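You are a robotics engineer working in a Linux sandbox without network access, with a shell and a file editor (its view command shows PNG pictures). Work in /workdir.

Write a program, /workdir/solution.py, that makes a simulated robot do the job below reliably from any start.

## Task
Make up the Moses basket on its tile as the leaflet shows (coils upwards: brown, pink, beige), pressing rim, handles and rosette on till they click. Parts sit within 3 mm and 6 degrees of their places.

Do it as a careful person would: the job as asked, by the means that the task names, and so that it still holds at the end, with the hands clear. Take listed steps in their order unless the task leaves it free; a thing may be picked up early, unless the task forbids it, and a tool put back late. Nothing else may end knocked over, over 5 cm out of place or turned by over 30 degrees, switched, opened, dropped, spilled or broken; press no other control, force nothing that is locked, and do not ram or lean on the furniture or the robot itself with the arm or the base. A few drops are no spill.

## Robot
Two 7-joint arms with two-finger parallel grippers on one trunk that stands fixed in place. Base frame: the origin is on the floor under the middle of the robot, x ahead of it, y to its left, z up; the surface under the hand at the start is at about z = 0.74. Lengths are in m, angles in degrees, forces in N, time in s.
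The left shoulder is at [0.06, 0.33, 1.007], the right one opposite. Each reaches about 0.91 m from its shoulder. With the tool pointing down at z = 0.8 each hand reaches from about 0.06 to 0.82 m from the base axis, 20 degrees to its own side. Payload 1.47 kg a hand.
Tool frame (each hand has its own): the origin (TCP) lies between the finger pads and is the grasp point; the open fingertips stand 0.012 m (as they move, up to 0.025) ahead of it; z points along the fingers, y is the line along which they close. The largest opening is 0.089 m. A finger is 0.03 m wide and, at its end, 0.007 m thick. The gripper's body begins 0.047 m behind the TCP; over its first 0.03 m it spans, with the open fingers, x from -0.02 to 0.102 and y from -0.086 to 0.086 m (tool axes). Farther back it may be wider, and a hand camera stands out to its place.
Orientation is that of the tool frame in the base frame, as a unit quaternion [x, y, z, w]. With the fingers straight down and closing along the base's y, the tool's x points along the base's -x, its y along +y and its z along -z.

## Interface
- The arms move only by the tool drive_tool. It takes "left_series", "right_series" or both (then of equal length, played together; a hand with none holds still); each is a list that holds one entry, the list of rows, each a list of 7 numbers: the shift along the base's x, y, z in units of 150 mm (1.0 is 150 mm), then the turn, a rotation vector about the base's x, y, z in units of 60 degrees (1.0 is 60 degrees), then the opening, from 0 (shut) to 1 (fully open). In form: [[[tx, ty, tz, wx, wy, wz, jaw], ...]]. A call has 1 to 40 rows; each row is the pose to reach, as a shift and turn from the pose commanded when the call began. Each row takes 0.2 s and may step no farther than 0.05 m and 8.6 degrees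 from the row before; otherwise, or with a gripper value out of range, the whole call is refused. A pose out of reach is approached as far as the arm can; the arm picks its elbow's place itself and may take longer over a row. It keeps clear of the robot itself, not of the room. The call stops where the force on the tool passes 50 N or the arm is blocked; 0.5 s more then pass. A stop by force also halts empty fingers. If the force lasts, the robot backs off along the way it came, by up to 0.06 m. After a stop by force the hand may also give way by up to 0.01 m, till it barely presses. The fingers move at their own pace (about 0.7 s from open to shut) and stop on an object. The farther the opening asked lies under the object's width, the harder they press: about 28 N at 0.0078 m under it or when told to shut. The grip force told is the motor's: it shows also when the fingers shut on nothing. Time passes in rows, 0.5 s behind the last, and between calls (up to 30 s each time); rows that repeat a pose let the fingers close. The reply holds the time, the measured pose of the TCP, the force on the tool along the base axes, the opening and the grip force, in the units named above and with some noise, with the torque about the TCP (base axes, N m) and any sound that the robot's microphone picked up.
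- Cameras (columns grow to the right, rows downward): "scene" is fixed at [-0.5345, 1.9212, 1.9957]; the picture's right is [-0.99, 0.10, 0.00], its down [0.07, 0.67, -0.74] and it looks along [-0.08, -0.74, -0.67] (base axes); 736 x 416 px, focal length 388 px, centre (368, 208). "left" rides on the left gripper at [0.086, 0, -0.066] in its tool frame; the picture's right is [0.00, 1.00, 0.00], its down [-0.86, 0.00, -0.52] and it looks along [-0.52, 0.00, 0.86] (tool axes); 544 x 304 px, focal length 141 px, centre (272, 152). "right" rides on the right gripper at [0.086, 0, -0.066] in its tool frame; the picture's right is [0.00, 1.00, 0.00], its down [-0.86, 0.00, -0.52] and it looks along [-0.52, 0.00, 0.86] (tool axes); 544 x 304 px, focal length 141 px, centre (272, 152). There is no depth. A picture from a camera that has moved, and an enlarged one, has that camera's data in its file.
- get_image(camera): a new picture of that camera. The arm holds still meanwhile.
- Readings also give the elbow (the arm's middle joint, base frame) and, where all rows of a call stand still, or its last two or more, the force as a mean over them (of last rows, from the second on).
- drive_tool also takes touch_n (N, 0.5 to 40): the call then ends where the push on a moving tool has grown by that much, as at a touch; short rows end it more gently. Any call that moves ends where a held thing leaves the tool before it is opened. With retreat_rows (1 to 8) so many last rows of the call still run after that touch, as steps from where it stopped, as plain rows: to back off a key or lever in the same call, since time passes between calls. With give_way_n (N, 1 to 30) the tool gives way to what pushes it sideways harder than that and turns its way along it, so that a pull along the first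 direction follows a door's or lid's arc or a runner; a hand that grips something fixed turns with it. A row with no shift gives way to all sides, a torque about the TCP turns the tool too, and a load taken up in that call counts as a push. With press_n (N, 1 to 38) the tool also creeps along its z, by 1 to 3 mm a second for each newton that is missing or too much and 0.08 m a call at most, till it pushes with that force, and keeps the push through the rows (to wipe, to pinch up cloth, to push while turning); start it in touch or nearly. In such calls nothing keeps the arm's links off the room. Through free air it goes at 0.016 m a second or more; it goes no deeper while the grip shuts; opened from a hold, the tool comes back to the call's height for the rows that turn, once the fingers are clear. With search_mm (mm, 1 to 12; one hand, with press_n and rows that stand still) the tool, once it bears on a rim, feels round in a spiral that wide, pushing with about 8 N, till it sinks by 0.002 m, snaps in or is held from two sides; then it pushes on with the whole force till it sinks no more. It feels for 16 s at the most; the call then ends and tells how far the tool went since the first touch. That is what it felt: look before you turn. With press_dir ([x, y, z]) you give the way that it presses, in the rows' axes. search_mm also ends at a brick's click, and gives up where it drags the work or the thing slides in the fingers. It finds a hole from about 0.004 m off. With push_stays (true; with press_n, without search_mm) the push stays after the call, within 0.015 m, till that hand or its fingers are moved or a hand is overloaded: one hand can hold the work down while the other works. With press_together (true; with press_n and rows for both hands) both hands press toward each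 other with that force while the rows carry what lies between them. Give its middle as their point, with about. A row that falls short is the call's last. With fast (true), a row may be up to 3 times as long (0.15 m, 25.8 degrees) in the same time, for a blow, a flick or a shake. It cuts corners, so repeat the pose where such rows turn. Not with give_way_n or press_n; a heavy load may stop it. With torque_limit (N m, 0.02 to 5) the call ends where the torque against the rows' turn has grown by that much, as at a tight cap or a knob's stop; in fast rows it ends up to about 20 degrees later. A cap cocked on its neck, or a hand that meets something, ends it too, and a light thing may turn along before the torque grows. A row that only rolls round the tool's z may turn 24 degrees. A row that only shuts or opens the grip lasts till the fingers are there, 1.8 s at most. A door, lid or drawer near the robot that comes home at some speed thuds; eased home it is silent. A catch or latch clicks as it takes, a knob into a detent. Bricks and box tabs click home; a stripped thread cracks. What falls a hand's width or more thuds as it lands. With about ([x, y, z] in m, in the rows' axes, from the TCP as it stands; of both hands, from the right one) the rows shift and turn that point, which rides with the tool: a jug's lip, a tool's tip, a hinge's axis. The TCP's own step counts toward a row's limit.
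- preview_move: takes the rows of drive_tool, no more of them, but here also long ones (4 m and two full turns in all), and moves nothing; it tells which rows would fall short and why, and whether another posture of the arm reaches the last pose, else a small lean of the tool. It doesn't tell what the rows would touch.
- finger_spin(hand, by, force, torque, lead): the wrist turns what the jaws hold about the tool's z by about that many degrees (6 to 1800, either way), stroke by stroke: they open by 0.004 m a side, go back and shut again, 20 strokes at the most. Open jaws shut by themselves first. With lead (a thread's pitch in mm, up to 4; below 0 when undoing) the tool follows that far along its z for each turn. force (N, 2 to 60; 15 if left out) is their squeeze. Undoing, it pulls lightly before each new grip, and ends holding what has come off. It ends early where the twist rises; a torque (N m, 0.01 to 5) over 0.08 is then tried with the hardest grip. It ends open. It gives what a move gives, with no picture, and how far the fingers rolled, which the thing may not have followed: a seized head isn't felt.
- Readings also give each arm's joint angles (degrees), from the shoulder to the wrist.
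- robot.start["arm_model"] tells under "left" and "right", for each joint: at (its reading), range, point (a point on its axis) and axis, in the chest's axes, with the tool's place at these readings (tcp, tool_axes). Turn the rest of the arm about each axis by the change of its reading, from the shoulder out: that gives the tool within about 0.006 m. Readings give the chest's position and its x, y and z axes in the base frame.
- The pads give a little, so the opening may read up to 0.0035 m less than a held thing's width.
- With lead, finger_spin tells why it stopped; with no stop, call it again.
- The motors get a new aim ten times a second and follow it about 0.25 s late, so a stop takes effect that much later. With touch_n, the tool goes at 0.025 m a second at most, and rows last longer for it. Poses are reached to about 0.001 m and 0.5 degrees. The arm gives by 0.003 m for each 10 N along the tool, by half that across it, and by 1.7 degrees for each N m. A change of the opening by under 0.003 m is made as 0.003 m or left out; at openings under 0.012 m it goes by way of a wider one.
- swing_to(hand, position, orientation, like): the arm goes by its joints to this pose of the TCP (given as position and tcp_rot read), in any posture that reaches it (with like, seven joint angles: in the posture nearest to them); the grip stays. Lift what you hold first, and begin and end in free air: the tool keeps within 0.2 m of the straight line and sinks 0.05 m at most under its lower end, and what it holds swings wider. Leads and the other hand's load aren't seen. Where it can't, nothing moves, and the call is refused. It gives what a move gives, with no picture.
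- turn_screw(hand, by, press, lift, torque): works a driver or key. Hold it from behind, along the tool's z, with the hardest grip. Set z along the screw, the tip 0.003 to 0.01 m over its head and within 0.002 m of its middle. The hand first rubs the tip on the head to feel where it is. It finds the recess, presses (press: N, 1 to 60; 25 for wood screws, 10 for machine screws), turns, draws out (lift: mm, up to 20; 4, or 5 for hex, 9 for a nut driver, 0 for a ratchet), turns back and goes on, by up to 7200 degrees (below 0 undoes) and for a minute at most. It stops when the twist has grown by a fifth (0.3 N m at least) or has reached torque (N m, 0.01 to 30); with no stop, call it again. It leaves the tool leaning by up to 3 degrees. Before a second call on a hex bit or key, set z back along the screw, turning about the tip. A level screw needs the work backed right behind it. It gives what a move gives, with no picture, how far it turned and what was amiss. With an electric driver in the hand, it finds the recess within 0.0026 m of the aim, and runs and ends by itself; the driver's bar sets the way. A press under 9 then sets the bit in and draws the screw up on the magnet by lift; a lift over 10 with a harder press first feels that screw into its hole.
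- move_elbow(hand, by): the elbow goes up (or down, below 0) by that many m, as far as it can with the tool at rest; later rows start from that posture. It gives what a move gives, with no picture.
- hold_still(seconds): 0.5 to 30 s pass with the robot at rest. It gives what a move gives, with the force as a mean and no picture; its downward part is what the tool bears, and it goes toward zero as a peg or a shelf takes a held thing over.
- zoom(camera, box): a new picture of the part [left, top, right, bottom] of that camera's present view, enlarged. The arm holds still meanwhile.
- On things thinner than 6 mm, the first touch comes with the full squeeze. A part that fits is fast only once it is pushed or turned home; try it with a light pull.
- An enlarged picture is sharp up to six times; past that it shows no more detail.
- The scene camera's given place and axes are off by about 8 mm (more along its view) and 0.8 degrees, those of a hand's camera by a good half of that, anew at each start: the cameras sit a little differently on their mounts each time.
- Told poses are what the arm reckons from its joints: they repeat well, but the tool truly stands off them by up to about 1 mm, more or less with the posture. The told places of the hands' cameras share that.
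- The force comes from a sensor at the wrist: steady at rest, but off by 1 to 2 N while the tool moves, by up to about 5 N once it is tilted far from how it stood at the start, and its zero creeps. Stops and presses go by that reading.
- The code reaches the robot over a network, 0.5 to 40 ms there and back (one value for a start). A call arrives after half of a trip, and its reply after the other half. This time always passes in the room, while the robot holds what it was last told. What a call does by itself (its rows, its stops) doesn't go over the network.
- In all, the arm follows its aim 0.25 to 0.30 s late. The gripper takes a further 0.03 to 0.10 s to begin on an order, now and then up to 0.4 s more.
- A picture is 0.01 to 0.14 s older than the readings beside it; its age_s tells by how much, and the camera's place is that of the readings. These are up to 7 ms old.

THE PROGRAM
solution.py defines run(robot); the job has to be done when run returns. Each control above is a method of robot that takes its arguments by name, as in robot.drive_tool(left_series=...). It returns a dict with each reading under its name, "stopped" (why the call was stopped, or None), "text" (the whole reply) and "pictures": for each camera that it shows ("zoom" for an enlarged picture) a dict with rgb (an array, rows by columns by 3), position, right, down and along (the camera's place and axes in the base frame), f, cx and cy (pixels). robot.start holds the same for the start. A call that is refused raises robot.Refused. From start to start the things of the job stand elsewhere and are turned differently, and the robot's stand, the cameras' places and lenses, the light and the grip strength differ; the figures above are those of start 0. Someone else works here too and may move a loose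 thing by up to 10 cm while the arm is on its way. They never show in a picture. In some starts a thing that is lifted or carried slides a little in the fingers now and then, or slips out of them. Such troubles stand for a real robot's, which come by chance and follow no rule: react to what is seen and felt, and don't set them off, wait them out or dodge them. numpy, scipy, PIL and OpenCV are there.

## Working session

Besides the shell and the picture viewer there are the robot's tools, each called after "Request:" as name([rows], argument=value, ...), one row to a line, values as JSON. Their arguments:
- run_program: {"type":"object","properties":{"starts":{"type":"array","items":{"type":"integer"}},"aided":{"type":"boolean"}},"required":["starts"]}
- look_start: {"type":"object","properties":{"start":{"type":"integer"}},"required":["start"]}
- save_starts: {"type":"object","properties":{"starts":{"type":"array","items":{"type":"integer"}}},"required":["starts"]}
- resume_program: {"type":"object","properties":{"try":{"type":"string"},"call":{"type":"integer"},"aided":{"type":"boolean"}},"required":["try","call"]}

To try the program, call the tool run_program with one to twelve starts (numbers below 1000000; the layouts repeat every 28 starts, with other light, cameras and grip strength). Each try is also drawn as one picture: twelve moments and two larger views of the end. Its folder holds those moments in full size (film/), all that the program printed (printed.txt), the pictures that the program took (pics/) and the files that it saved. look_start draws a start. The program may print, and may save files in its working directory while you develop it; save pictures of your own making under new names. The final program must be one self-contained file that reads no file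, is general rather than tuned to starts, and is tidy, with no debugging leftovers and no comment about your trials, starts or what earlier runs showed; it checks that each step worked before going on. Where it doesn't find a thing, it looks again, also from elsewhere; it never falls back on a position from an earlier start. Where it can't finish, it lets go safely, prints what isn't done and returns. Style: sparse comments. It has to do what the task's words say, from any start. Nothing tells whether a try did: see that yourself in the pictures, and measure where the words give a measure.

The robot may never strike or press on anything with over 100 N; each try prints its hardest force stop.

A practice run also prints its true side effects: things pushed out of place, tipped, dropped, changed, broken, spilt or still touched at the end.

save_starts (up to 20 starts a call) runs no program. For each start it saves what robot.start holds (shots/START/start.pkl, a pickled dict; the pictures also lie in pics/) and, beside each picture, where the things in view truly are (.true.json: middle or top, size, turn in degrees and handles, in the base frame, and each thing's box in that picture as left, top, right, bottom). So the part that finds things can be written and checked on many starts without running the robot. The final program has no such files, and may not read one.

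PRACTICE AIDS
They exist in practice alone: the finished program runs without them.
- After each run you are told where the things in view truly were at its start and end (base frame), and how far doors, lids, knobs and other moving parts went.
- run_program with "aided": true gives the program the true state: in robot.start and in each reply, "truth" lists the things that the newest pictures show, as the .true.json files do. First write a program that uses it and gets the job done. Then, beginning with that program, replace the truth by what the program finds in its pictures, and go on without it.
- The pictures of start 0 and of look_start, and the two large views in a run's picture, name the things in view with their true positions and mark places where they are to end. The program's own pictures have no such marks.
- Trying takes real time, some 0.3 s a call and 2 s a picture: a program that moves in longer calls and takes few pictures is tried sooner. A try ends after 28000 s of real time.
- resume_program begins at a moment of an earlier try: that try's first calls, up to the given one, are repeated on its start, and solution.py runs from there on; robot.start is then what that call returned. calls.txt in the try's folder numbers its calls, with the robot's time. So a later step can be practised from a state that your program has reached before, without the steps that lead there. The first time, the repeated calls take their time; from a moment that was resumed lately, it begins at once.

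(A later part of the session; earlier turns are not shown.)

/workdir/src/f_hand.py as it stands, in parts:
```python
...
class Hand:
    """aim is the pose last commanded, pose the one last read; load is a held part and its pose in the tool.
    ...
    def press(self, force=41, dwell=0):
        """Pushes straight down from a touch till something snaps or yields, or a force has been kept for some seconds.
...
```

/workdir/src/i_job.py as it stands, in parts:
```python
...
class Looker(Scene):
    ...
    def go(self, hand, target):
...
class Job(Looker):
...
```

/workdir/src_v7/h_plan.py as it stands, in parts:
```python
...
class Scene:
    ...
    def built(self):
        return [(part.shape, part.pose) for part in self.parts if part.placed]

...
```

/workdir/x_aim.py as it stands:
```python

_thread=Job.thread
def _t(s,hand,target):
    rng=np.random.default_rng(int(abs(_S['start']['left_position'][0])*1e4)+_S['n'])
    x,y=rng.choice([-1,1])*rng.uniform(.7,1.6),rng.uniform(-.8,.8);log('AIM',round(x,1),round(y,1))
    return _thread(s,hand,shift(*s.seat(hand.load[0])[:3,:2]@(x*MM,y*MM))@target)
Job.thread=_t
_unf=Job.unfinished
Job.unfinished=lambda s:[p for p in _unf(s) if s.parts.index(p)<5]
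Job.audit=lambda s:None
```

```bash
cd /workdir
for f in runs/044_*/log.txt; do echo "## $f"; grep "^AIM\|NOTE thread\|TROUBLE\|^  tamp\|NOTE seated.*coil\|STUCK" $f | awk '/^AIM/{printf "\n%s",$0;next} /thread/{printf " | %s%s",$5,($NF=="True"?"*":"");next} /seated/{sub(/.*\| true/,"");printf " => %s",$0;next} {printf " <%s>",$0}' | cut -c1-330; echo; done
```

```text
## runs/044_start41/log.txt

AIM -1.5 -0.0 | -5.5 | -3.5 | -1.9 =>  [ 0.   0.  22.1] y0 t9 <  NOTE TROUBLE the brown coil is not on its seat> <  tamp brown coil #142> =>  [ 0.  -1.   0.1] y0 t0
AIM 1.5 0.6 | 2.3 | -0.7 | -6.0 =>  [0.  0.  0.1] y0 t0
AIM -1.2 -0.4 | -2.3 | -5.4 | -0.9 =>  [1.  0.  0.1] y0 t0

## runs/044_start53/log.txt

AIM 1.5 0.5 | 4.1 | 3.9 | 8.8 =>  [0.  1.  0.1] y0 t0
AIM -1.1 -0.4 | -0.1 | -3.4 | -8.2 =>  [ 0.   0.  14.1] y0 t9 <  NOTE TROUBLE the pink coil is not on its seat> <  tamp pink coil #180> =>  [0.  0.  0.1] y0 t0
AIM -1.2 -0.4 | -0.7 | -3.2* | -3.8* =>  [0.  0.  0.1] y-1 t0

## runs/044_start55/log.txt
 <  NOTE TROUBLE the lining has slid in the fingers>
AIM 1.4 0.4 | 1.8 | 4.6 | 7.5 =>  [ 1.   0.  23.1] y0 t9 <  NOTE TROUBLE the brown coil is not on its seat> <  tamp brown coil #172> =>  [0.  0.  0.1] y0 t0 <  NOTE TROUBLE the pink coil slipped out>
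AIM 1.5 -0.4 | 4.9 | 8.8 | 9.2 =>  [ 0.   0.  13.1] y0 t9 <  NOTE TROUBLE the pink coil is not on its seat> <  tamp pink coil #266> =>  [ 1.  -0.   0.1] y0 t0
AIM 1.2 0.3 | 3.4 | -0.1 | 0.1 =>  [0.  0.  0.1] y1 t0

## runs/044_start56/log.txt

AIM 1.4 0.8 | 0.2 | 0.2 | 0.2 =>  [0.  0.  0.1] y0 t0
AIM -1.0 -0.5 | -1.0 | -6.0 | -0.1 =>  [0.  0.  0.1] y0 t0
AIM 0.9 -0.5 | -0.1 | 0.0 | 0.1* =>  [1.  0.  0.1] y1 t0

## runs/044_start57/log.txt

AIM -1.0 -0.2 | -1.9 | -4.3 | -1.2 =>  [1.  0.  0.1] y0 t0
AIM 0.8 0.1 | 0.3 | 0.2 | 0.2 =>  [0.  0.  0.1] y-1 t0
AIM 1.0 -0.7 | 0.4 | 0.4 | 0.4 =>  [0.  0.  0.1] y-1 t0

## runs/044_start58/log.txt

AIM -0.9 -0.3 | -0.2 | -0.1 | -2.2 =>  [-0.   0.   0.1] y0 t0
AIM -1.5 -0.4 | -5.6 | -6.5 | -0.1 =>  [-1.   0.  15.1] y0 t10 <  NOTE TROUBLE the pink coil is not on its seat> <  tamp pink coil #175> =>  [-1.   0.   0.1] y0 t0
AIM -1.4 0.5 | -5.5 | -4.5 | -7.7 =>  [0.  0.  0.1] y0 t0

## runs/044_start59/log.txt
 <  NOTE TROUBLE the lining is not on its seat>
AIM 0.9 -0.2 | 1.6 | 5.8 | 2.0 =>  [ 1.   0.  24.1] y0 t10 <  NOTE TROUBLE the brown coil is not on its seat> <  tamp brown coil #222> =>  [ 0.   0.  21.1] y0 t7 <  NOTE TROUBLE the brown coil is not on its seat> <  tamp brown coil #252> =>  [0.  0.  0.1] y1 t0 <  NOTE TROUBLE the pink coil has moved>
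AIM 0.8 -0.2 | 6.0 | 5.4 | 4.4 =>  [ 0.   0.  11.1] y0 t7 <  NOTE TROUBLE the pink coil is not on its seat> <  tamp pink coil #337> =>  [ 1.  -0.   0.1] y-1 t0
AIM 0.9 0.5 | 6.6 | 4.7* | 6.1* =>  [0.  0.  0.1] y1 t0

## runs/044_start60/log.txt

AIM -1.1 -0.5 | 0.1 | -0.0 | -0.0 =>  [0.  1.  0.1] y0 t0
AIM -1.1 0.5 | 0.3 | 0.2 | 0.1 =>  [0.  0.  0.1] y1 t0
AIM -0.8 0.5 | -0.2 | -0.2 | -0.2 =>  [0.  0.  0.1] y0 t0

## runs/044_start61/log.txt

AIM -1.0 0.0 | -0.2 | -0.2 | -0.7 =>  [0.  1.  0.1] y0 t0
AIM 0.8 0.2 | 7.1 | 5.6 | 1.8 =>  [0.  0.  0.1] y1 t0
AIM -0.9 -0.5 | 0.1 | 0.1 | 0.1 =>  [0.  0.  0.1] y1 t0

## runs/044_start62/log.txt

AIM -1.6 0.3 | -4.3 | -4.7 | -5.7* =>  [-0.   1.   0.1] y1 t0
AIM 1.0 0.4 | 0.6* | 0.8* | 1.2* =>  [0.  0.  0.1] y-1 t0
AIM -1.1 -0.0 | -5.2 | -3.7 | -6.7* =>  [0.  0.  0.1] y0 t0

## runs/044_start63/log.txt
 <  NOTE STUCK [-4.1  0.   1.6]> <  NOTE STUCK [-0.2 -1.3 -0.8]> <  NOTE STUCK [-3.9  0.  -0.6]> <  NOTE STUCK [ 0.4 -2.6 -4.4]> <  NOTE STUCK [-0.1 -0.2 -0.4]>
AIM -1.5 -0.2 | -5.0 | -5.9 | -0.9 =>  [ 0.   0.  20.1] y0 t8 <  NOTE TROUBLE the brown coil is not on its seat> <  tamp brown coil #160> =>  [0.  0.  0.1] y-1 t0
AIM -0.8 -0.3 | -5.6 | 0.0 | -0.2 =>  [0.  0.  0.1] y0 t0
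AIM -1.5 -0.6 | -5.5 | -6.9 | -3.1* =>  [0.  0.  0.1] y-1 t0

## runs/044_start64/log.txt

AIM -0.8 0.2 | -1.7 | -6.2 | -8.1* =>  [ 0.   0.  23.1] y0 t9 <  NOTE TROUBLE the brown coil is not on its seat> <  tamp brown coil #159> =>  [ 0.   0.  10.1] y0 t6 <  NOTE TROUBLE the brown coil is not on its seat> <  NOTE TROUBLE the brown coil was not found> <  tamp brown coil #280> =>  [0.  0.  0.1] y0 t0
AIM -0.9 0.6 | 0.5 | 0.1* | -0.1* =>  [1.  0.  0.1] y0 t0
AIM 1.1 0.5 | 2.8* | 3.2* | 3.1* =>  [-0.   0.   0.1] y1 t0
```

```bash
cd /workdir && ./mk.sh final && python lint.py; awk 'length>120 {print FILENAME": "FNR": "length}' solution.py; wc solution.py; cat mk.sh
```

```text
unused r in oval
unused tangent in find_edges
unused lines in find_edges
unused own in find_edges
unused T in errors
unused s in edges
unused t in pearl
unused to_camera in known_scene
unused only in calibrate
unused flat in pinches
unused held in bodies
unused tool in fitters
unused others in spots
unused edge in lift
unused pitch in put_back
unused point in tamp
never used run
  2270  13842 112090 solution.py
#!/bin/bash
cd /workdir
if [ "$1" = final ]; then cat src/[a-z]*.py | grep -v "self.note(" > solution.py; else cat src/[a-z]*.py x_trace.py > solution.py; fi
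python -c "import ast;ast.parse(open('solution.py').read())"
```

```bash
cd /workdir && rm -rf src_v8 && cp -r src src_v8 && cp solution.py final_v8.py && cat src/i_job.py
```

```text
# ---------------------------------------------------------------- getting about and looking

SIDES = [(270, 12, 0.2, -6), (180, -15, 0.22, -12), (90, 12, 0.2, -6), (180, 15, 0.2, -4), (20, 5, 0.2, -6)]
CLOSE_SIDES = [(270, 0, 0.15, 0), (180, -25, 0.16, -6), (90, 0, 0.15, 0), (180, 10, 0.15, 0)]
ABOVE = [(180, -31, 0.17, 0)]
TILE_SIDES = [(270, 0, 0.17, 0), (270, -10, 0.15, -20), (180, -25, 0.16, -6),
              (180, 0, 0.17, 0), (90, -15, 0.28, -16), (90, 0, 0.17, 0)]
STANCES = [np.eye(4), turn('x', 180)] + [turn('z', yaw) @ turn('y', 88) for yaw in range(0, 360, 30)]


def lose(part, why):
    part.lost, part.placed = True, False
    return Trouble(f'the {part.name} {why}')


class Looker(Scene):
    def __init__(self, robot):
        super().__init__([Hand(robot, 'right'), Hand(robot, 'left')])
        self.rounds = 0

    def go(self, hand, target):
        for _ in range(2):
            path = self.route(hand, target)
            if path:
                done = hand.drive(path)
            else:
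                hand.rise(0.95)
                done = hand.swing(hand.raised(target, 0.95)) and hand.line(target)
            self.check_hold(hand)
            if done:
                return
        raise Trouble(f'the {hand.side} arm did not get where it should')

    def park(self, hand):
        if gap(hand.aim, hand.home)[0] > 0.01:
            hand.rise(0.97)
            if not hand.swing(hand.home):
                self.go(hand, hand.home)

    def use(self, hand):
        for other in self.hands:
            if other is not hand:
                self.park(other)

    def let_go(self, hand, spare=0.008):
        part, held = hand.load
        part.pose, hand.load, self.failed = hand.pose @ held, None, []
        hand.jaws(max(hand.opening, hand.asked) + spare)

    def check_hold(self, hand):
        """A grip that has gone slack is tightened once, as a soft part may only have yielded."""
        if hand.load and hand.slack() and hand.asked > 0.015 and 'left the tool' not in str(hand.reply['stopped']):
            hand.jaws(hand.asked - 0.0032)
        if hand.load and hand.slack():
            part = hand.load[0]
            self.let_go(hand)
            raise lose(part, 'slipped out')

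    def overview(self):
        """Pictures of the whole bench, each time from other places."""
        aside = 0.03 * np.array([np.sin(2.4 * self.rounds), np.sin(1.3 * self.rounds)])
        self.rounds += 1
        pictures, rows = [], [0.38, 0.56, 0.73]
        for hand, columns in zip(self.hands[::-1], ((0.31,), (-0.41, -0.06))):
            self.use(hand)
            hand.rise(0.97)
            hand.asked = WIDEST
            hand.line(hand.aim)
            for y in columns:
                for x in rows:
                    point = np.r_[np.add((x, y), aside), 0.75]
                    if hand.swing(camera_view(point, 180, -15, 0.33, -16)):
                        hand.rest()
                        pictures.append((hand, hand.look(point, 0.31)))
                rows.reverse()
        return pictures

    def around(self, point, span, sides, hand=None):
        """Pictures of a point from several sides, each given as for camera_view."""
        hand = hand or min(self.hands, key=lambda h: np.linalg.norm(point - h.chain.shoulder))
        self.use(hand)
        hand.rise(0.87)
        hand.asked, pictures, things = WIDEST, [], self.things()
        for yaw, pitch, distance, aside in sides:
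            views = (camera_view(point, yaw + more, pitch + lean, distance, aside)
                     for lean in (0, 15, -15, -30, -45) for more in (0, 30, -30, 60, -60))
            free = (T for T in views if self.fits(T, WIDEST, WIDEST, things, 0.015, 0.015))
            view = next(filter(hand.reaches, free), None)
            if view is not None:
                self.go(hand, view)
                pictures.append(hand.look(point, span))
        return pictures

    def find_tile(self, pictures, board):
        """Of the white patches on the board, the one that has the tile's edges."""
        slab_, found = Part('tile', TILE, 'white', (0, 0, 0)), [(0.15, None)]
        for picture in pictures:
            for score, pose in spot(slab_, picture, Bench(board), 1):
                quality = fit(TILE, pose, [picture], (5, 5, 5, 0.01, 0.01, 5), (8, 5, 3, 2), only=('marble',))[1]
                found.append((score * quality, slab_.nearest(pose, board)))
        return max(found, key=lambda r: r[0])[1]

    def begin(self):
        """Finds the bench and the parts, and how the cameras sit on their mounts."""
        for _ in range(3):
            views = self.overview()
            pictures = [picture for _, picture in views]
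            board = find_board(pictures, 0.75)
            tile = None if board is None else self.find_tile(pictures, board)
            if tile is not None:
                self.bench = Bench(board, tile)
                if all(self.true_up(hand) for hand in self.hands):
                    break
        else:
            raise Trouble('the tile was not found')
        for hand, picture in views:
            picture.camera = shift(*hand.bias) @ picture.told @ hand.fix
        board = find_board(pictures, self.bench.tile[2, 3] + TILE.low[2])
        board = self.bench.board if board is None else board
        board = fit(BOARD, board, pictures, (5, 5, 0.01, 0.01, 0.01, 1), (8, 5, 3, 2), only=('green',))[0]
        self.bench = Bench(board, self.bench.tile)
        self.survey(pictures)

    def true_up(self, hand):
        """Calibrates a hand's camera on the tile, and feels how high the tile is."""
        first = hand is self.hands[0]
        pictures = self.around(self.bench.tile[:3, 3], 0.19, TILE_SIDES, hand)
        if len(pictures) < 3:
            return False
        hand.fix, tile, quality = calibrate(pictures, self.bench.tile, (5 if first else 0.5) * MM)
        places = [tile @ shift(x, -0.03) @ down(180) for x in (0, -0.03, -0.055)]
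        place = next((T for T in places if hand.reaches(lifted(T, 0.024), lifted(T, 0.08))), None)
        if quality > 0.6 and place is not None:
            hand.fix, tile, quality = calibrate(pictures, at_height(tile, self.feel(hand, place)), 0.1 * MM)
        if first:
            self.bench.tile = tile
        elif quality > 0.6:
            more = np.clip(self.bench.tile[:3, 3] - tile[:3, 3], -3 * MM, 3 * MM)
            hand.bias, hand.aim = hand.bias + more, shift(*more) @ hand.aim
            hand.rest()
        return quality > 0.6

    def feel(self, hand, place):
        """The height of a surface, by a touch with the fingertips."""
        hand.asked = 0.02
        above = lifted(place, fingertip(hand.asked) + 0.006)
        self.go(hand, lifted(above, 0.05))
        hand.line(above)
        if hand.line(lifted(above, -0.012), 0.5 * MM, touch_n=3, settle=0):
            raise Trouble('the tile was not felt')
        hand.rest()
        z = hand.pose[2, 3] - fingertip(hand.opening)
        hand.line(lifted(above, 0.06))
        return z

    def survey(self, pictures=None, but=None):
        """Finds the parts that are still loose."""
        pictures = pictures or [picture for _, picture in self.overview()]
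        known = [part for part in self.parts if part.placed or part is but]
        loose = [part for part in self.parts if part not in known]
        taken = [footprint(part.shape, part.pose) for part in known]
        for part, pose in zip(loose, sort_out(loose, pictures, self.bench, taken)):
            part.pose, part.lost = pose, pose is None

    def trace(self, part, pose, pictures, slack, reaches):
        """Fits a loose part's outline. A white one off the board shows faintly, and what shows counts double."""
        others = self.bodies(part)
        found = [fit(part.shape, pose, pictures, slack, reaches, others)]
        if part.shape is ROSETTE:
            return found[0][0], found[0][1] + 0.25 * pearl(found[0][0], pictures)
        off_board = self.bench.height(apply(pose, part.shape.points)) != self.bench.board[2, 3]
        if part.colour == 'white' and off_board.any():
            pictures = [tinted(picture, part, self.bench) for picture in pictures]
            pose, quality = fit(part.shape, pose, pictures, slack, reaches, others)
            found.append((pose, min(2 * quality, 0.6 + 0.2 * quality)))
        return max(found, key=lambda r: r[1])

    def refine(self, part, pose, pictures):
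        """Fits a loose part's outline, lying flat if that suits; gives the quality and the pose."""
        reaches = (4, 2.5, 1.5, 1, 0.8)
        best, quality = self.trace(part, pose, pictures, (3, 3, 1.5, 4, 4, 8), reaches)
        flat = self.bench.settle(part, best)
        if flat is not None:
            flat, other = self.trace(part, flat, pictures, (3, 3, 0.1, 0.2, 0.2, 8), reaches[1:])
            if other > quality - 0.12:
                best, quality = part.nearest(flat, best), max(quality, other)
        if part.shape is RIM:
            best = rim_way(best, pictures)
        return quality, best

    def spots(self, part, picture):
        """Where a picture shows something like a part lying flat, apart from the other parts."""
        others = [footprint(*body) for body in self.bodies(part)]
        return [pose for score, pose in spot(part, picture, self.bench, 4)
                if score > 0.35 and not any(overlap(footprint(part.shape, pose), area) for area in others)]

    def sight(self, hand, part):
        """Looks for a part about where it was last seen."""
        span = 2 * part.shape.radius + 0.06

        def tries():
            picture = hand.look(part.middle(), span)
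            tipped = part.askew(part.pose) > 35
            yield picture, [part.pose] + ([] if tipped else self.spots(part, picture)[:2])
            for pose in [] if tipped else self.spots(part, hand.look(part.middle(), 0.3)):
                yield hand.look(part.middle(pose), span), [pose]

        for picture, poses in tries():
            quality, pose = max((self.refine(part, T, [picture]) for T in poses), key=lambda r: r[0])
            if quality > 0.6:
                part.pose = part.nearest(pose, part.pose)
                return picture
        raise lose(part, 'is not where it was')

    def locate(self, part, pictures, near):
        """The pose that several pictures give a part that may have fallen anyhow near a point, or None."""
        poses = guesses(part, pictures, self.bench, self.bodies(part), near)
        poses += [pose for picture in pictures[:3] for pose in self.spots(part, picture)[:2]]
        if part.shape is ROSETTE:
            middles = [part.middle(self.trace(part, T, pictures, (4, 4, 4, 1, 1, 1), (4, 2))[0]) for T in poses[:1]]
            poses += [shift(*middle) @ stance @ shift(*-ROSETTE.middle) for middle in middles for stance in STANCES]
        poses = [pose for pose in poses if np.linalg.norm(part.middle(pose) - near) < 0.2]
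        found = [(None, 0.55)]
        if np.linalg.norm(near - self.bench.tile[:3, 3]) < 0.12:
            pose, quality = self.on_seat(part, pictures)
            found.append((pose, quality + (0.2 if part.name == 'pillow' else 0.1)))
            poses += [self.seat(part) @ shift(z=0.012) @ turn('y', lean) for lean in (20, -20)]
        for pose in poses:
            pose, quality = self.trace(part, pose, pictures, (4, 4, 4, 10, 10, 10), (4, 2.5, 1.5, 1))
            if self.bench.before_leaflet(part.middle(pose)) > 0.01:
                found.append((pose, quality - 0.04 * max(self.bench.sunk(part, pose) / MM - 2, 0)
                              - 0.04 * (35 < part.askew(pose) < 145)))
        pose = max(found, key=lambda r: r[1])[0]
        return rim_way(pose, pictures) if part.shape is RIM and pose is not None else pose

    def hunt(self, part, near):
        """Looks for a part from several sides round a point, and for a small one again from close by."""
        near = np.r_[near[:2], min(near[2], self.bench.tile[2, 3] + 0.015)]
        pictures = self.around(near, 0.26, SIDES)
        if len(pictures) < 2:
            return False
        if np.linalg.norm(near - self.bench.tile[:3, 3]) < 0.06:
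            self.check_tile(pictures)
        pose = self.locate(part, pictures, near)
        if pose is not None and part.shape.radius < 0.02:
            pictures = self.around(part.middle(pose), 0.09, CLOSE_SIDES)
            pose = self.locate(part, pictures, part.middle(pose)) if len(pictures) > 1 else pose
        if pose is None:
            return False
        part.pose, part.lost = part.nearest(pose, self.seat(part)), False
        part.placed = self.seated(part, pose)
        part.clicked &= part.placed
        if part.placed and not part.bedding:
            part.pose = self.seat(part)
        return True

    def on_seat(self, part, pictures):
        """Pose and quality of a part's outline, if it is taken to lie level at the height of its seat."""
        return fit(part.shape, self.seat(part), pictures, (2, 2, 0.02, 0.05, 0.05, 3), others=self.bodies(part),
                   only=('bead',) if part.shape is HOOD else None)

    def in_basket(self, part, pictures):
        """The same for bedding, measured against the basket in the last picture, which is taken from above."""
        for picture in pictures:
            motion = self.drift(picture)
            if motion is not None:
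                picture.camera = inv(motion) @ picture.camera
        pose = self.on_seat(part, pictures[-1:])[0]
        return pose, fit(part.shape, pose, pictures, (0.3, 0.3, 0.02, 0.05, 0.05, 0.5), others=self.bodies(part))[1]

    def seated(self, part, pose):
        """Whether a pose is that of the part's seat; bedding need only lie flat near it."""
        off = self.off_seat(part, pose)
        distance, angle = gap(off, np.eye(4))
        if part.bedding:
            return distance < 9 * MM and angle < 30 and tilt_of(off) < 6 and off[2, 3] < 3 * MM
        return distance < 3 * MM and angle < 6

    def find(self, part):
        """Looks for a lost part where it was, then all over the bench, then at the basket."""
        if part.pose is not None and self.hunt(part, part.middle()):
            return
        self.survey()
        if not (part.pose is not None and self.hunt(part, part.middle())
                or self.hunt(part, self.bench.tile[:3, 3])):
            raise lose(part, 'was not found')

    def carry_along(self, motion):
        self.bench.tile = motion @ self.bench.tile
        for part in self.parts:
            if part.placed:
                part.pose = motion @ part.pose

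    def basket(self):
        """What the next part goes on, as a shape and its pose, and the other parts that are built in."""
        built = self.built()
        if len(built) >= 5:
            return *joined(built[:5]), built[5:]
        return *(built[-1] if built else (TILE, self.bench.tile)), built[:-1]

    def drift(self, picture, others=()):
        """How a picture shows the basket moved, or None if it does not show it."""
< truncated lines 303-564 >
...t):
        """Pushes down the high end of a part that has stuck, steadily, since it yields slowly."""
        seat, top, off = self.seat(part), part.shape.high[2], self.off_seat(part)
        places = [(0.02, 0), (0.02, 180)] if part.bedding else [(0.06, 0), (0.06, 180), (0.038, 90), (0.038, -90)]
        rise, out, yaw = max((apply(off @ turn('z', yaw), (out, 0, 0))[2], out, yaw) for out, yaw in places)
        point = apply(seat @ turn('z', yaw), (out, 0, top + rise))
        starts = [fingers_at(point, yaw_of(seat) + yaw + about) for about in (180, 0)]
        way = self.stroke(starts, shift(z=-rise), self.things(part), 0.3 * MM)
        if way:
            hand, tool = way
            if not self.fingers_down(hand, tool, rise, 4.0):
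                hand.snapped = False
                hand.press(8 + 3 * self.touched.count(part), 8)
            hand.line(lifted(tool, 0.04), 0.01)
            self.inspect(hand, part)

    def coax(self, part):
        """Draws the quilt or the pillow onto its seat with the fingertips pressed lightly on it."""
        seat, middle = self.seat(part), part.middle()
        way = part.middle(seat) - middle
        goal = middle + way + MM * way / max(np.linalg.norm(way), 1.5 * MM)
        motion = level(*goal[:2], 0, 1.4 * wrap(yaw_of(seat) - yaw_of(part.pose), 180)) @ shift(*-middle[:2])
        points = apply(part.pose, [(x * MM, y * MM, part.shape.high[2]) for x, y in COAXING])
        starts = [fingers_at(point, yaw_of(seat) + about) for point in points for about in (180, 0)]
        stroke = self.stroke(starts, motion, self.things(part), 0.0)
        if stroke:
            hand, tool = stroke
            if not self.fingers_down(hand, tool, 0.003):
                hand.line(lifted(hand.aim, -MM), settle=0)
                hand.drive(between(hand.aim, motion @ hand.aim, 0.002))
            hand.line(lifted(hand.aim, 0.004), 0.002, settle=0)
            hand.line(lifted(hand.aim, 0.045), 0.01)
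            self.inspect(hand, part)

    # ---- passing a handle from hand to hand

    def meeting(self, giver, taker):
        """Where one hand can hold out a handle, and the handle's pose there."""
        part, held = giver.load
        grip, things = fitting_grips(part)[0], self.things()
        for rise, x, y, yaw in itertools.product((0.06, 0.09, 0.13), (0.40, 0.44, 0.36), (0, 0.08, -0.08),
                                                 (0, 20, -20)):
            give = shift(x, y, self.bench.table + rise) @ down(yaw - 90 * giver.outward, 35)
            for pose in part.alike(give @ held):
                take = pose @ grip.tool
                if (giver.reaches(give) and taker.reaches(take, take @ shift(z=-0.08))
                        and self.fits(give, 0.028, 0.04, things, 0.01, 0.01)
                        and self.fits(take, 0.0, 0.02, things, 0.01, 0.01)):
                    return give, pose
        raise Trouble('there is no room to pass a handle over')

    def hand_over(self, giver):
        """Passes a handle, taken flat by its beads, to the other hand, which takes it by its arch."""
        taker = next(hand for hand in self.hands if hand is not giver)
        part = giver.load[0]
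        grip = fitting_grips(part)[0]
        give, pose = self.meeting(giver, taker)
        self.go(giver, give)
        taker.asked = 0.06
        self.go(taker, lifted(pose @ grip.tool @ shift(z=-0.08), 0.1))
        taker.line(pose @ grip.tool @ shift(z=-0.04))
        try:
            giver.rest()
            self.gauge(giver)
            pose = part.nearest(giver.pose @ giver.load[1], pose)
            picture = taker.look(part.middle(pose), 0.05)
            seen, quality = fit(HANDLE, pose, [picture], (1, 1, 1, 1, 1, 1), only=('brown',))
            part.pose = seen if quality > 0.7 else pose
            taker.asked, tool = grip.wide, part.pose @ grip.tool
            taker.line(tool @ shift(z=-0.022))
            taker.line(tool, 0.002, touch_n=3)
            self.close(taker, part, grip)
        except Trouble:
            taker.line(taker.aim @ shift(z=-0.04))
            self.park(taker)
            raise
        self.let_go(giver, 0.012)
        giver.line(giver.aim @ shift(z=-0.05), 0.02)
        self.park(giver)
        return taker

    # ---- fitting a part

    def fitting_pose(self, hand):
        """The tool's pose with the held part on its seat."""
        part, held = hand.load
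        seat = self.seat(part)
        return min((T @ inv(held) for T in part.alike(seat)), key=lambda T: gap(T, seat @ down(180))[1])

    def fit_on(self, hand):
        """Lowers the held part by sight. Where it meets a pin's tip, that tells its height and it tries close by."""
        part = hand.load[0]
        over = part.entry + (0.016 if part.bedding else 0.01 if part.pins else 0.007)
        self.go(hand, lifted(self.fitting_pose(hand), over + 0.007))
        hand.snapped, stops, slack = False, [], (0.7, 0.5, 1.0, 0.7, 4, 1.5)
        for x, y, yaw in SEARCH:
            hand.line(lifted(self.fitting_pose(hand), over), 0.005)
            picture = self.gauge(hand, slack)
            if not self.follow(hand) and not self.sure:
                self.shaken = True
                raise Trouble('the basket has moved')
            if part.pins:
                self.sight_pins(part.pins, picture, [(part.shape, picture.tool @ hand.load[1])])
            self.check_slide(hand)
            seat = self.seat(part)
            target = seat @ level(x * MM, y * MM, 0, yaw) @ inv(seat) @ self.fitting_pose(hand)
            if self.thread(hand, target) if part.coil else self.lower(hand, target):
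                return self.release(hand)
            stops.append(hand.pose[2, 3])
            error = (at_height(hand.pose, max(stops[-3:])) @ hand.load[1] - seat)[2, 3] - part.entry
            if error > -0.5 * MM or len(stops) > 2:
                hand.load, slack = (part, shift(z=error) @ hand.load[1]), (2, 0.5, 0.05, 0.7, 4, 1.5)
            hand.line(lifted(hand.aim, 0.005), 0.002, settle=0)
        raise Trouble(f'the {part.name} does not go on')

    def sight_pins(self, pins, picture, held=()):
        """Measures some of the rim's pins."""
        rim, slack = self.parts[4], (1.5, 1.5, 0.01, 0.01, 0.01, 1)
        others = [body for body in self.built() if body[0] is not RIM] + list(held)
        seen, quality = fit(pins, rim.pose, [picture], slack, (2, 1.2, 0.8, 0.8), others)
        if quality > 0.7:
            self.carry_along(seen @ inv(rim.pose))

    def check_slide(self, hand):
        """A part that has slid in the fingers is taken anew, unless a touch can tell how far."""
        part, held = hand.load
        distance, angle = gap(held @ hand.grip.tool, np.eye(4))
        slid = part.bedding and gap(held, hand.first_hold)[0] > 1.5 * MM
        if (slid or angle > 15 or distance > 0.009) and self.retaken.count(part) < 2:
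            self.retaken.append(part)
            raise Trouble(f'the {part.name} has slid in the fingers')

    def lower(self, hand, target):
        """Lowers the held part till it touches; tells whether it has gone on."""
        part = hand.load[0]
        start, end = lifted(target, part.entry + 0.002), lifted(target, -0.002)
        if part.bedding:
            end = at_height(target, self.bench.tile[2, 3] + (PIN_TOP + 1.5) * MM + fingertip(hand.opening))
            start = at_height(start, max(start[2, 3], end[2, 3] + MM))
        arrived = hand.line(hand.creep(start) @ end, MM, touch_n=2.0)
        self.check_hold(hand)
        if arrived and not part.bedding:
            self.gauge(hand, AFTER_TOUCH)
        short = (hand.pose @ hand.load[1])[2, 3] - self.seat(part)[2, 3]
        self.note('short', round(short / MM, 1), 'of', round(part.entry / MM, 1), 'off', (inv(self.seat(part)) @ hand.pose @ hand.load[1])[:2, 3] / MM)
        if part.bedding:
            return arrived or short < part.entry - 4 * MM
        return short < part.entry - (1.0 if part.shape is RIM else 2.5) * MM

    def thread(self, hand, target):
        """Works a coil down the lining, never up, as the lining would come along.

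        An end that catches tips the coil in the fingers; it is then moved towards that end and levelled.
        """
        part = hand.load[0]
        middle = self.seat(part) @ shift(*part.shape.middle)
        target = hand.creep(lifted(target, part.entry + 0.002)) @ target
        for depth in (0.004, 0.008, 0.012):
            hand.line(lifted(target, part.entry - depth), MM, touch_n=4)
            self.gauge(hand, AFTER_TOUCH)
            lean = np.degrees(rotvec(self.off_seat(part, hand.pose @ hand.load[1])))[1]
            self.note('thread', depth, 'lean %.1f' % lean, 'at', self.off_seat(part, hand.pose @ hand.load[1])[:3, 3] / MM - (0, 0, part.entry / MM), bool(hand.reply['stopped']))
            if abs(lean) > 2:
                aside = shift(*-np.sign(lean) * MM * middle[:3, 0])
                hand.line(aside @ hand.aim)
                target = aside @ middle @ turn('y', -lean) @ inv(middle) @ target
        hand.line(target, MM, touch_n=3)
        self.check_hold(hand)
        return True

    def release(self, hand):
        part = hand.load[0]
        if part.shape is HANDLE:
            hand.press()
        self.let_go(hand)
        part.clicked, self.sure = hand.snapped, False
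        part.pose = self.seat(part)
        hand.line(lifted(hand.aim, 0.045), 0.008)
        self.inspect(hand, part)

    def press_home(self, part):
        """Presses on a part till it clicks: on the rim's four middle pins, on the rosette, or holding a handle."""
        grip = {RIM: Grip(0, 13.2, 45), ROSETTE: Grip(0, 11.5, 0), HANDLE: fitting_grips(part)[0]}[part.shape]
        hand = min(self.fitters(part), key=lambda h: gap(h.aim, part.pose)[0])
        if gap(hand.aim, part.pose)[0] > 0.1:
            self.use(hand)
            self.go(hand, lifted(self.seat(part) @ grip.tool, 0.05))
            self.inspect(hand, part)
        hand.asked, hand.snapped = grip.wide if part.shape is HANDLE else grip.width, False
        hand.line(lifted(part.pose @ grip.tool, 0.025))
        if part.shape is RIM:
            self.sight_pins(MIDDLE_PINS, hand.look(part.middle(), 0.08))
        tool = part.pose @ grip.tool
        if part.shape is HANDLE:
            hand.line(hand.creep(lifted(tool, 0.02), 0.004) @ tool, 0.002, touch_n=3)
            hand.jaws(0.0)
            hand.press()
            hand.jaws(grip.wide)
        elif not hand.line(hand.creep(lifted(tool, 0.005), 0.004) @ lifted(tool, -0.003), 0.0007, touch_n=3):
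            hand.press()
        part.clicked = hand.snapped
        hand.line(lifted(hand.aim, 0.04), 0.008)
        self.inspect(hand, part)

    def inspect(self, hand, part):
        """Checks that a part lies on its seat."""
        hand.jaws(WIDEST)
        part.placed = False
        if len(self.built()) >= 5:
            self.follow(hand)
        seat, span = self.seat(part), 2 * part.shape.radius + 0.025
        pictures = [hand.look(part.middle(seat), span)]
        if part.bedding:
            pictures += self.around(part.middle(seat), span, ABOVE, hand)
            pose, quality = self.in_basket(part, pictures)
        else:
            pose, quality = self.on_seat(part, pictures)
        free, better = fit(part.shape, pose, pictures, (3, 3, 5, 8, 8, 4), (5, 3, 2, 1.2, 0.8), self.bodies(part))
        self.note('seated', part.name, self.off_seat(part, pose)[:3, 3] / MM, np.degrees(rotvec(self.off_seat(part, pose))), quality, better)
        enough = 0.35 if part.bedding else 0.5 if part.shape in (HOOD, HANDLE, ROSETTE) else 0.6
        good = quality > enough and self.seated(part, pose) and (better < quality + 0.2 or self.seated(part, free))
        part.pose, part.placed = pose if good and part.bedding else seat, True
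        if not (good or part.clicked):
            raise lose(part, 'is not on its seat')

    def astray(self, part, share=0.5):
        """Whether the quilt or the pillow lies off its seat by over some share of what the leaflet allows."""
        if part not in self.parts[6:8] or not part.placed:
            return False
        distance, angle = gap(self.off_seat(part), np.eye(4))
        return distance > share * 3 * MM or angle > share * 6

    def audit(self):
        """Looks whether all that stands on the rim is still there."""
        pictures = self.around(self.parts[4].middle(), 0.13, CLOSE_SIDES[:3])
        for part in self.parts[8:]:
            pose, quality = self.on_seat(part, pictures)
            self.note('audit', part.name, self.off_seat(part, pose)[:3, 3] / MM, quality)
            if quality < 0.4 or not self.seated(part, pose):
                lose(part, 'has come off')

    def empty_hands(self):
        for hand in self.hands:
            if hand.load:
                self.lay_down(hand)

    def step(self):
        """Does the next thing that the leaflet's first unfinished part needs."""
        self.empty_hands()
        if self.shaken:
            self.find_basket()
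            self.shaken, self.sure = False, True
        part = self.unfinished()[0]
        if part.lost:
            self.find(part)
        if self.astray(part) and self.touched.count(part) < 3:
            self.touched.append(part)
            self.coax(part)
        elif part.placed:
            if part.click and not part.clicked:
                self.press_home(part)
        elif self.wedged(part) and self.touched.count(part) < 4:
            self.touched.append(part)
            self.tamp(part)
        else:
            hand, ready = self.take(part)
            if ready:
                self.fit_on(self.hand_over(hand) if hand.grip is PASSING_GRIP else hand)

    def unfinished(self):
        return [part for part in self.parts if not part.placed or part.click and not part.clicked
                or self.astray(part) and self.touched.count(part) < 3]

    def work(self):
        tries, why = {part: 0 for part in self.parts}, 'it would not go'
        while self.unfinished():
            part = self.unfinished()[0]
            tries[part] += 1
            if tries[part] > 24:
                raise Trouble(why)
            try:
                self.step()
                if not self.unfinished():
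                    self.audit()
            except Trouble as trouble:
                why = trouble
                self.note('TROUBLE', trouble)


def run(robot):
    job = Job(robot)
    try:
        job.begin()
        job.work()
        for part in job.parts:
            if job.astray(part, 1.0):
                print(f'Not done: the {part.name} lies off its place')
    except Exception as trouble:
        print('Not done:', ', '.join(part.name for part in job.unfinished()), '-', trouble)
    for step in [job.empty_hands] + [lambda hand=hand: job.park(hand) for hand in job.hands]:
        try:
            step()
        except Trouble as trouble:
            print('While clearing away,', trouble)
```

```bash
cd /workdir && ./mk.sh && tail -5 solution.py
```

```text
    _S['start']=robot.start
    try:(_resume if 'RESUME' in globals() else _run)(_Robot(robot))
    except Exception:log(_tb.format_exc());print(_tb.format_exc()[-600:])
    j=_S['job'];_verdict(j);log('END cpu %.0f'%(_time.process_time()-t),'clock',_S['clock'],'calls',_S['n'])
    pickle.dump(dict(hunts=_S.get('hunts'),checks=_S.get('checks'),ims=_S.get('ims'),fits=_S.get('fits'),pics=_S.get('pics'),fix={h.side:h.fix for h in j.hands},bench=j.bench and (j.bench.board,j.bench.tile),poses={p.name:p.pose for p in j.parts}),open('dbg.pkl','wb'))
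```

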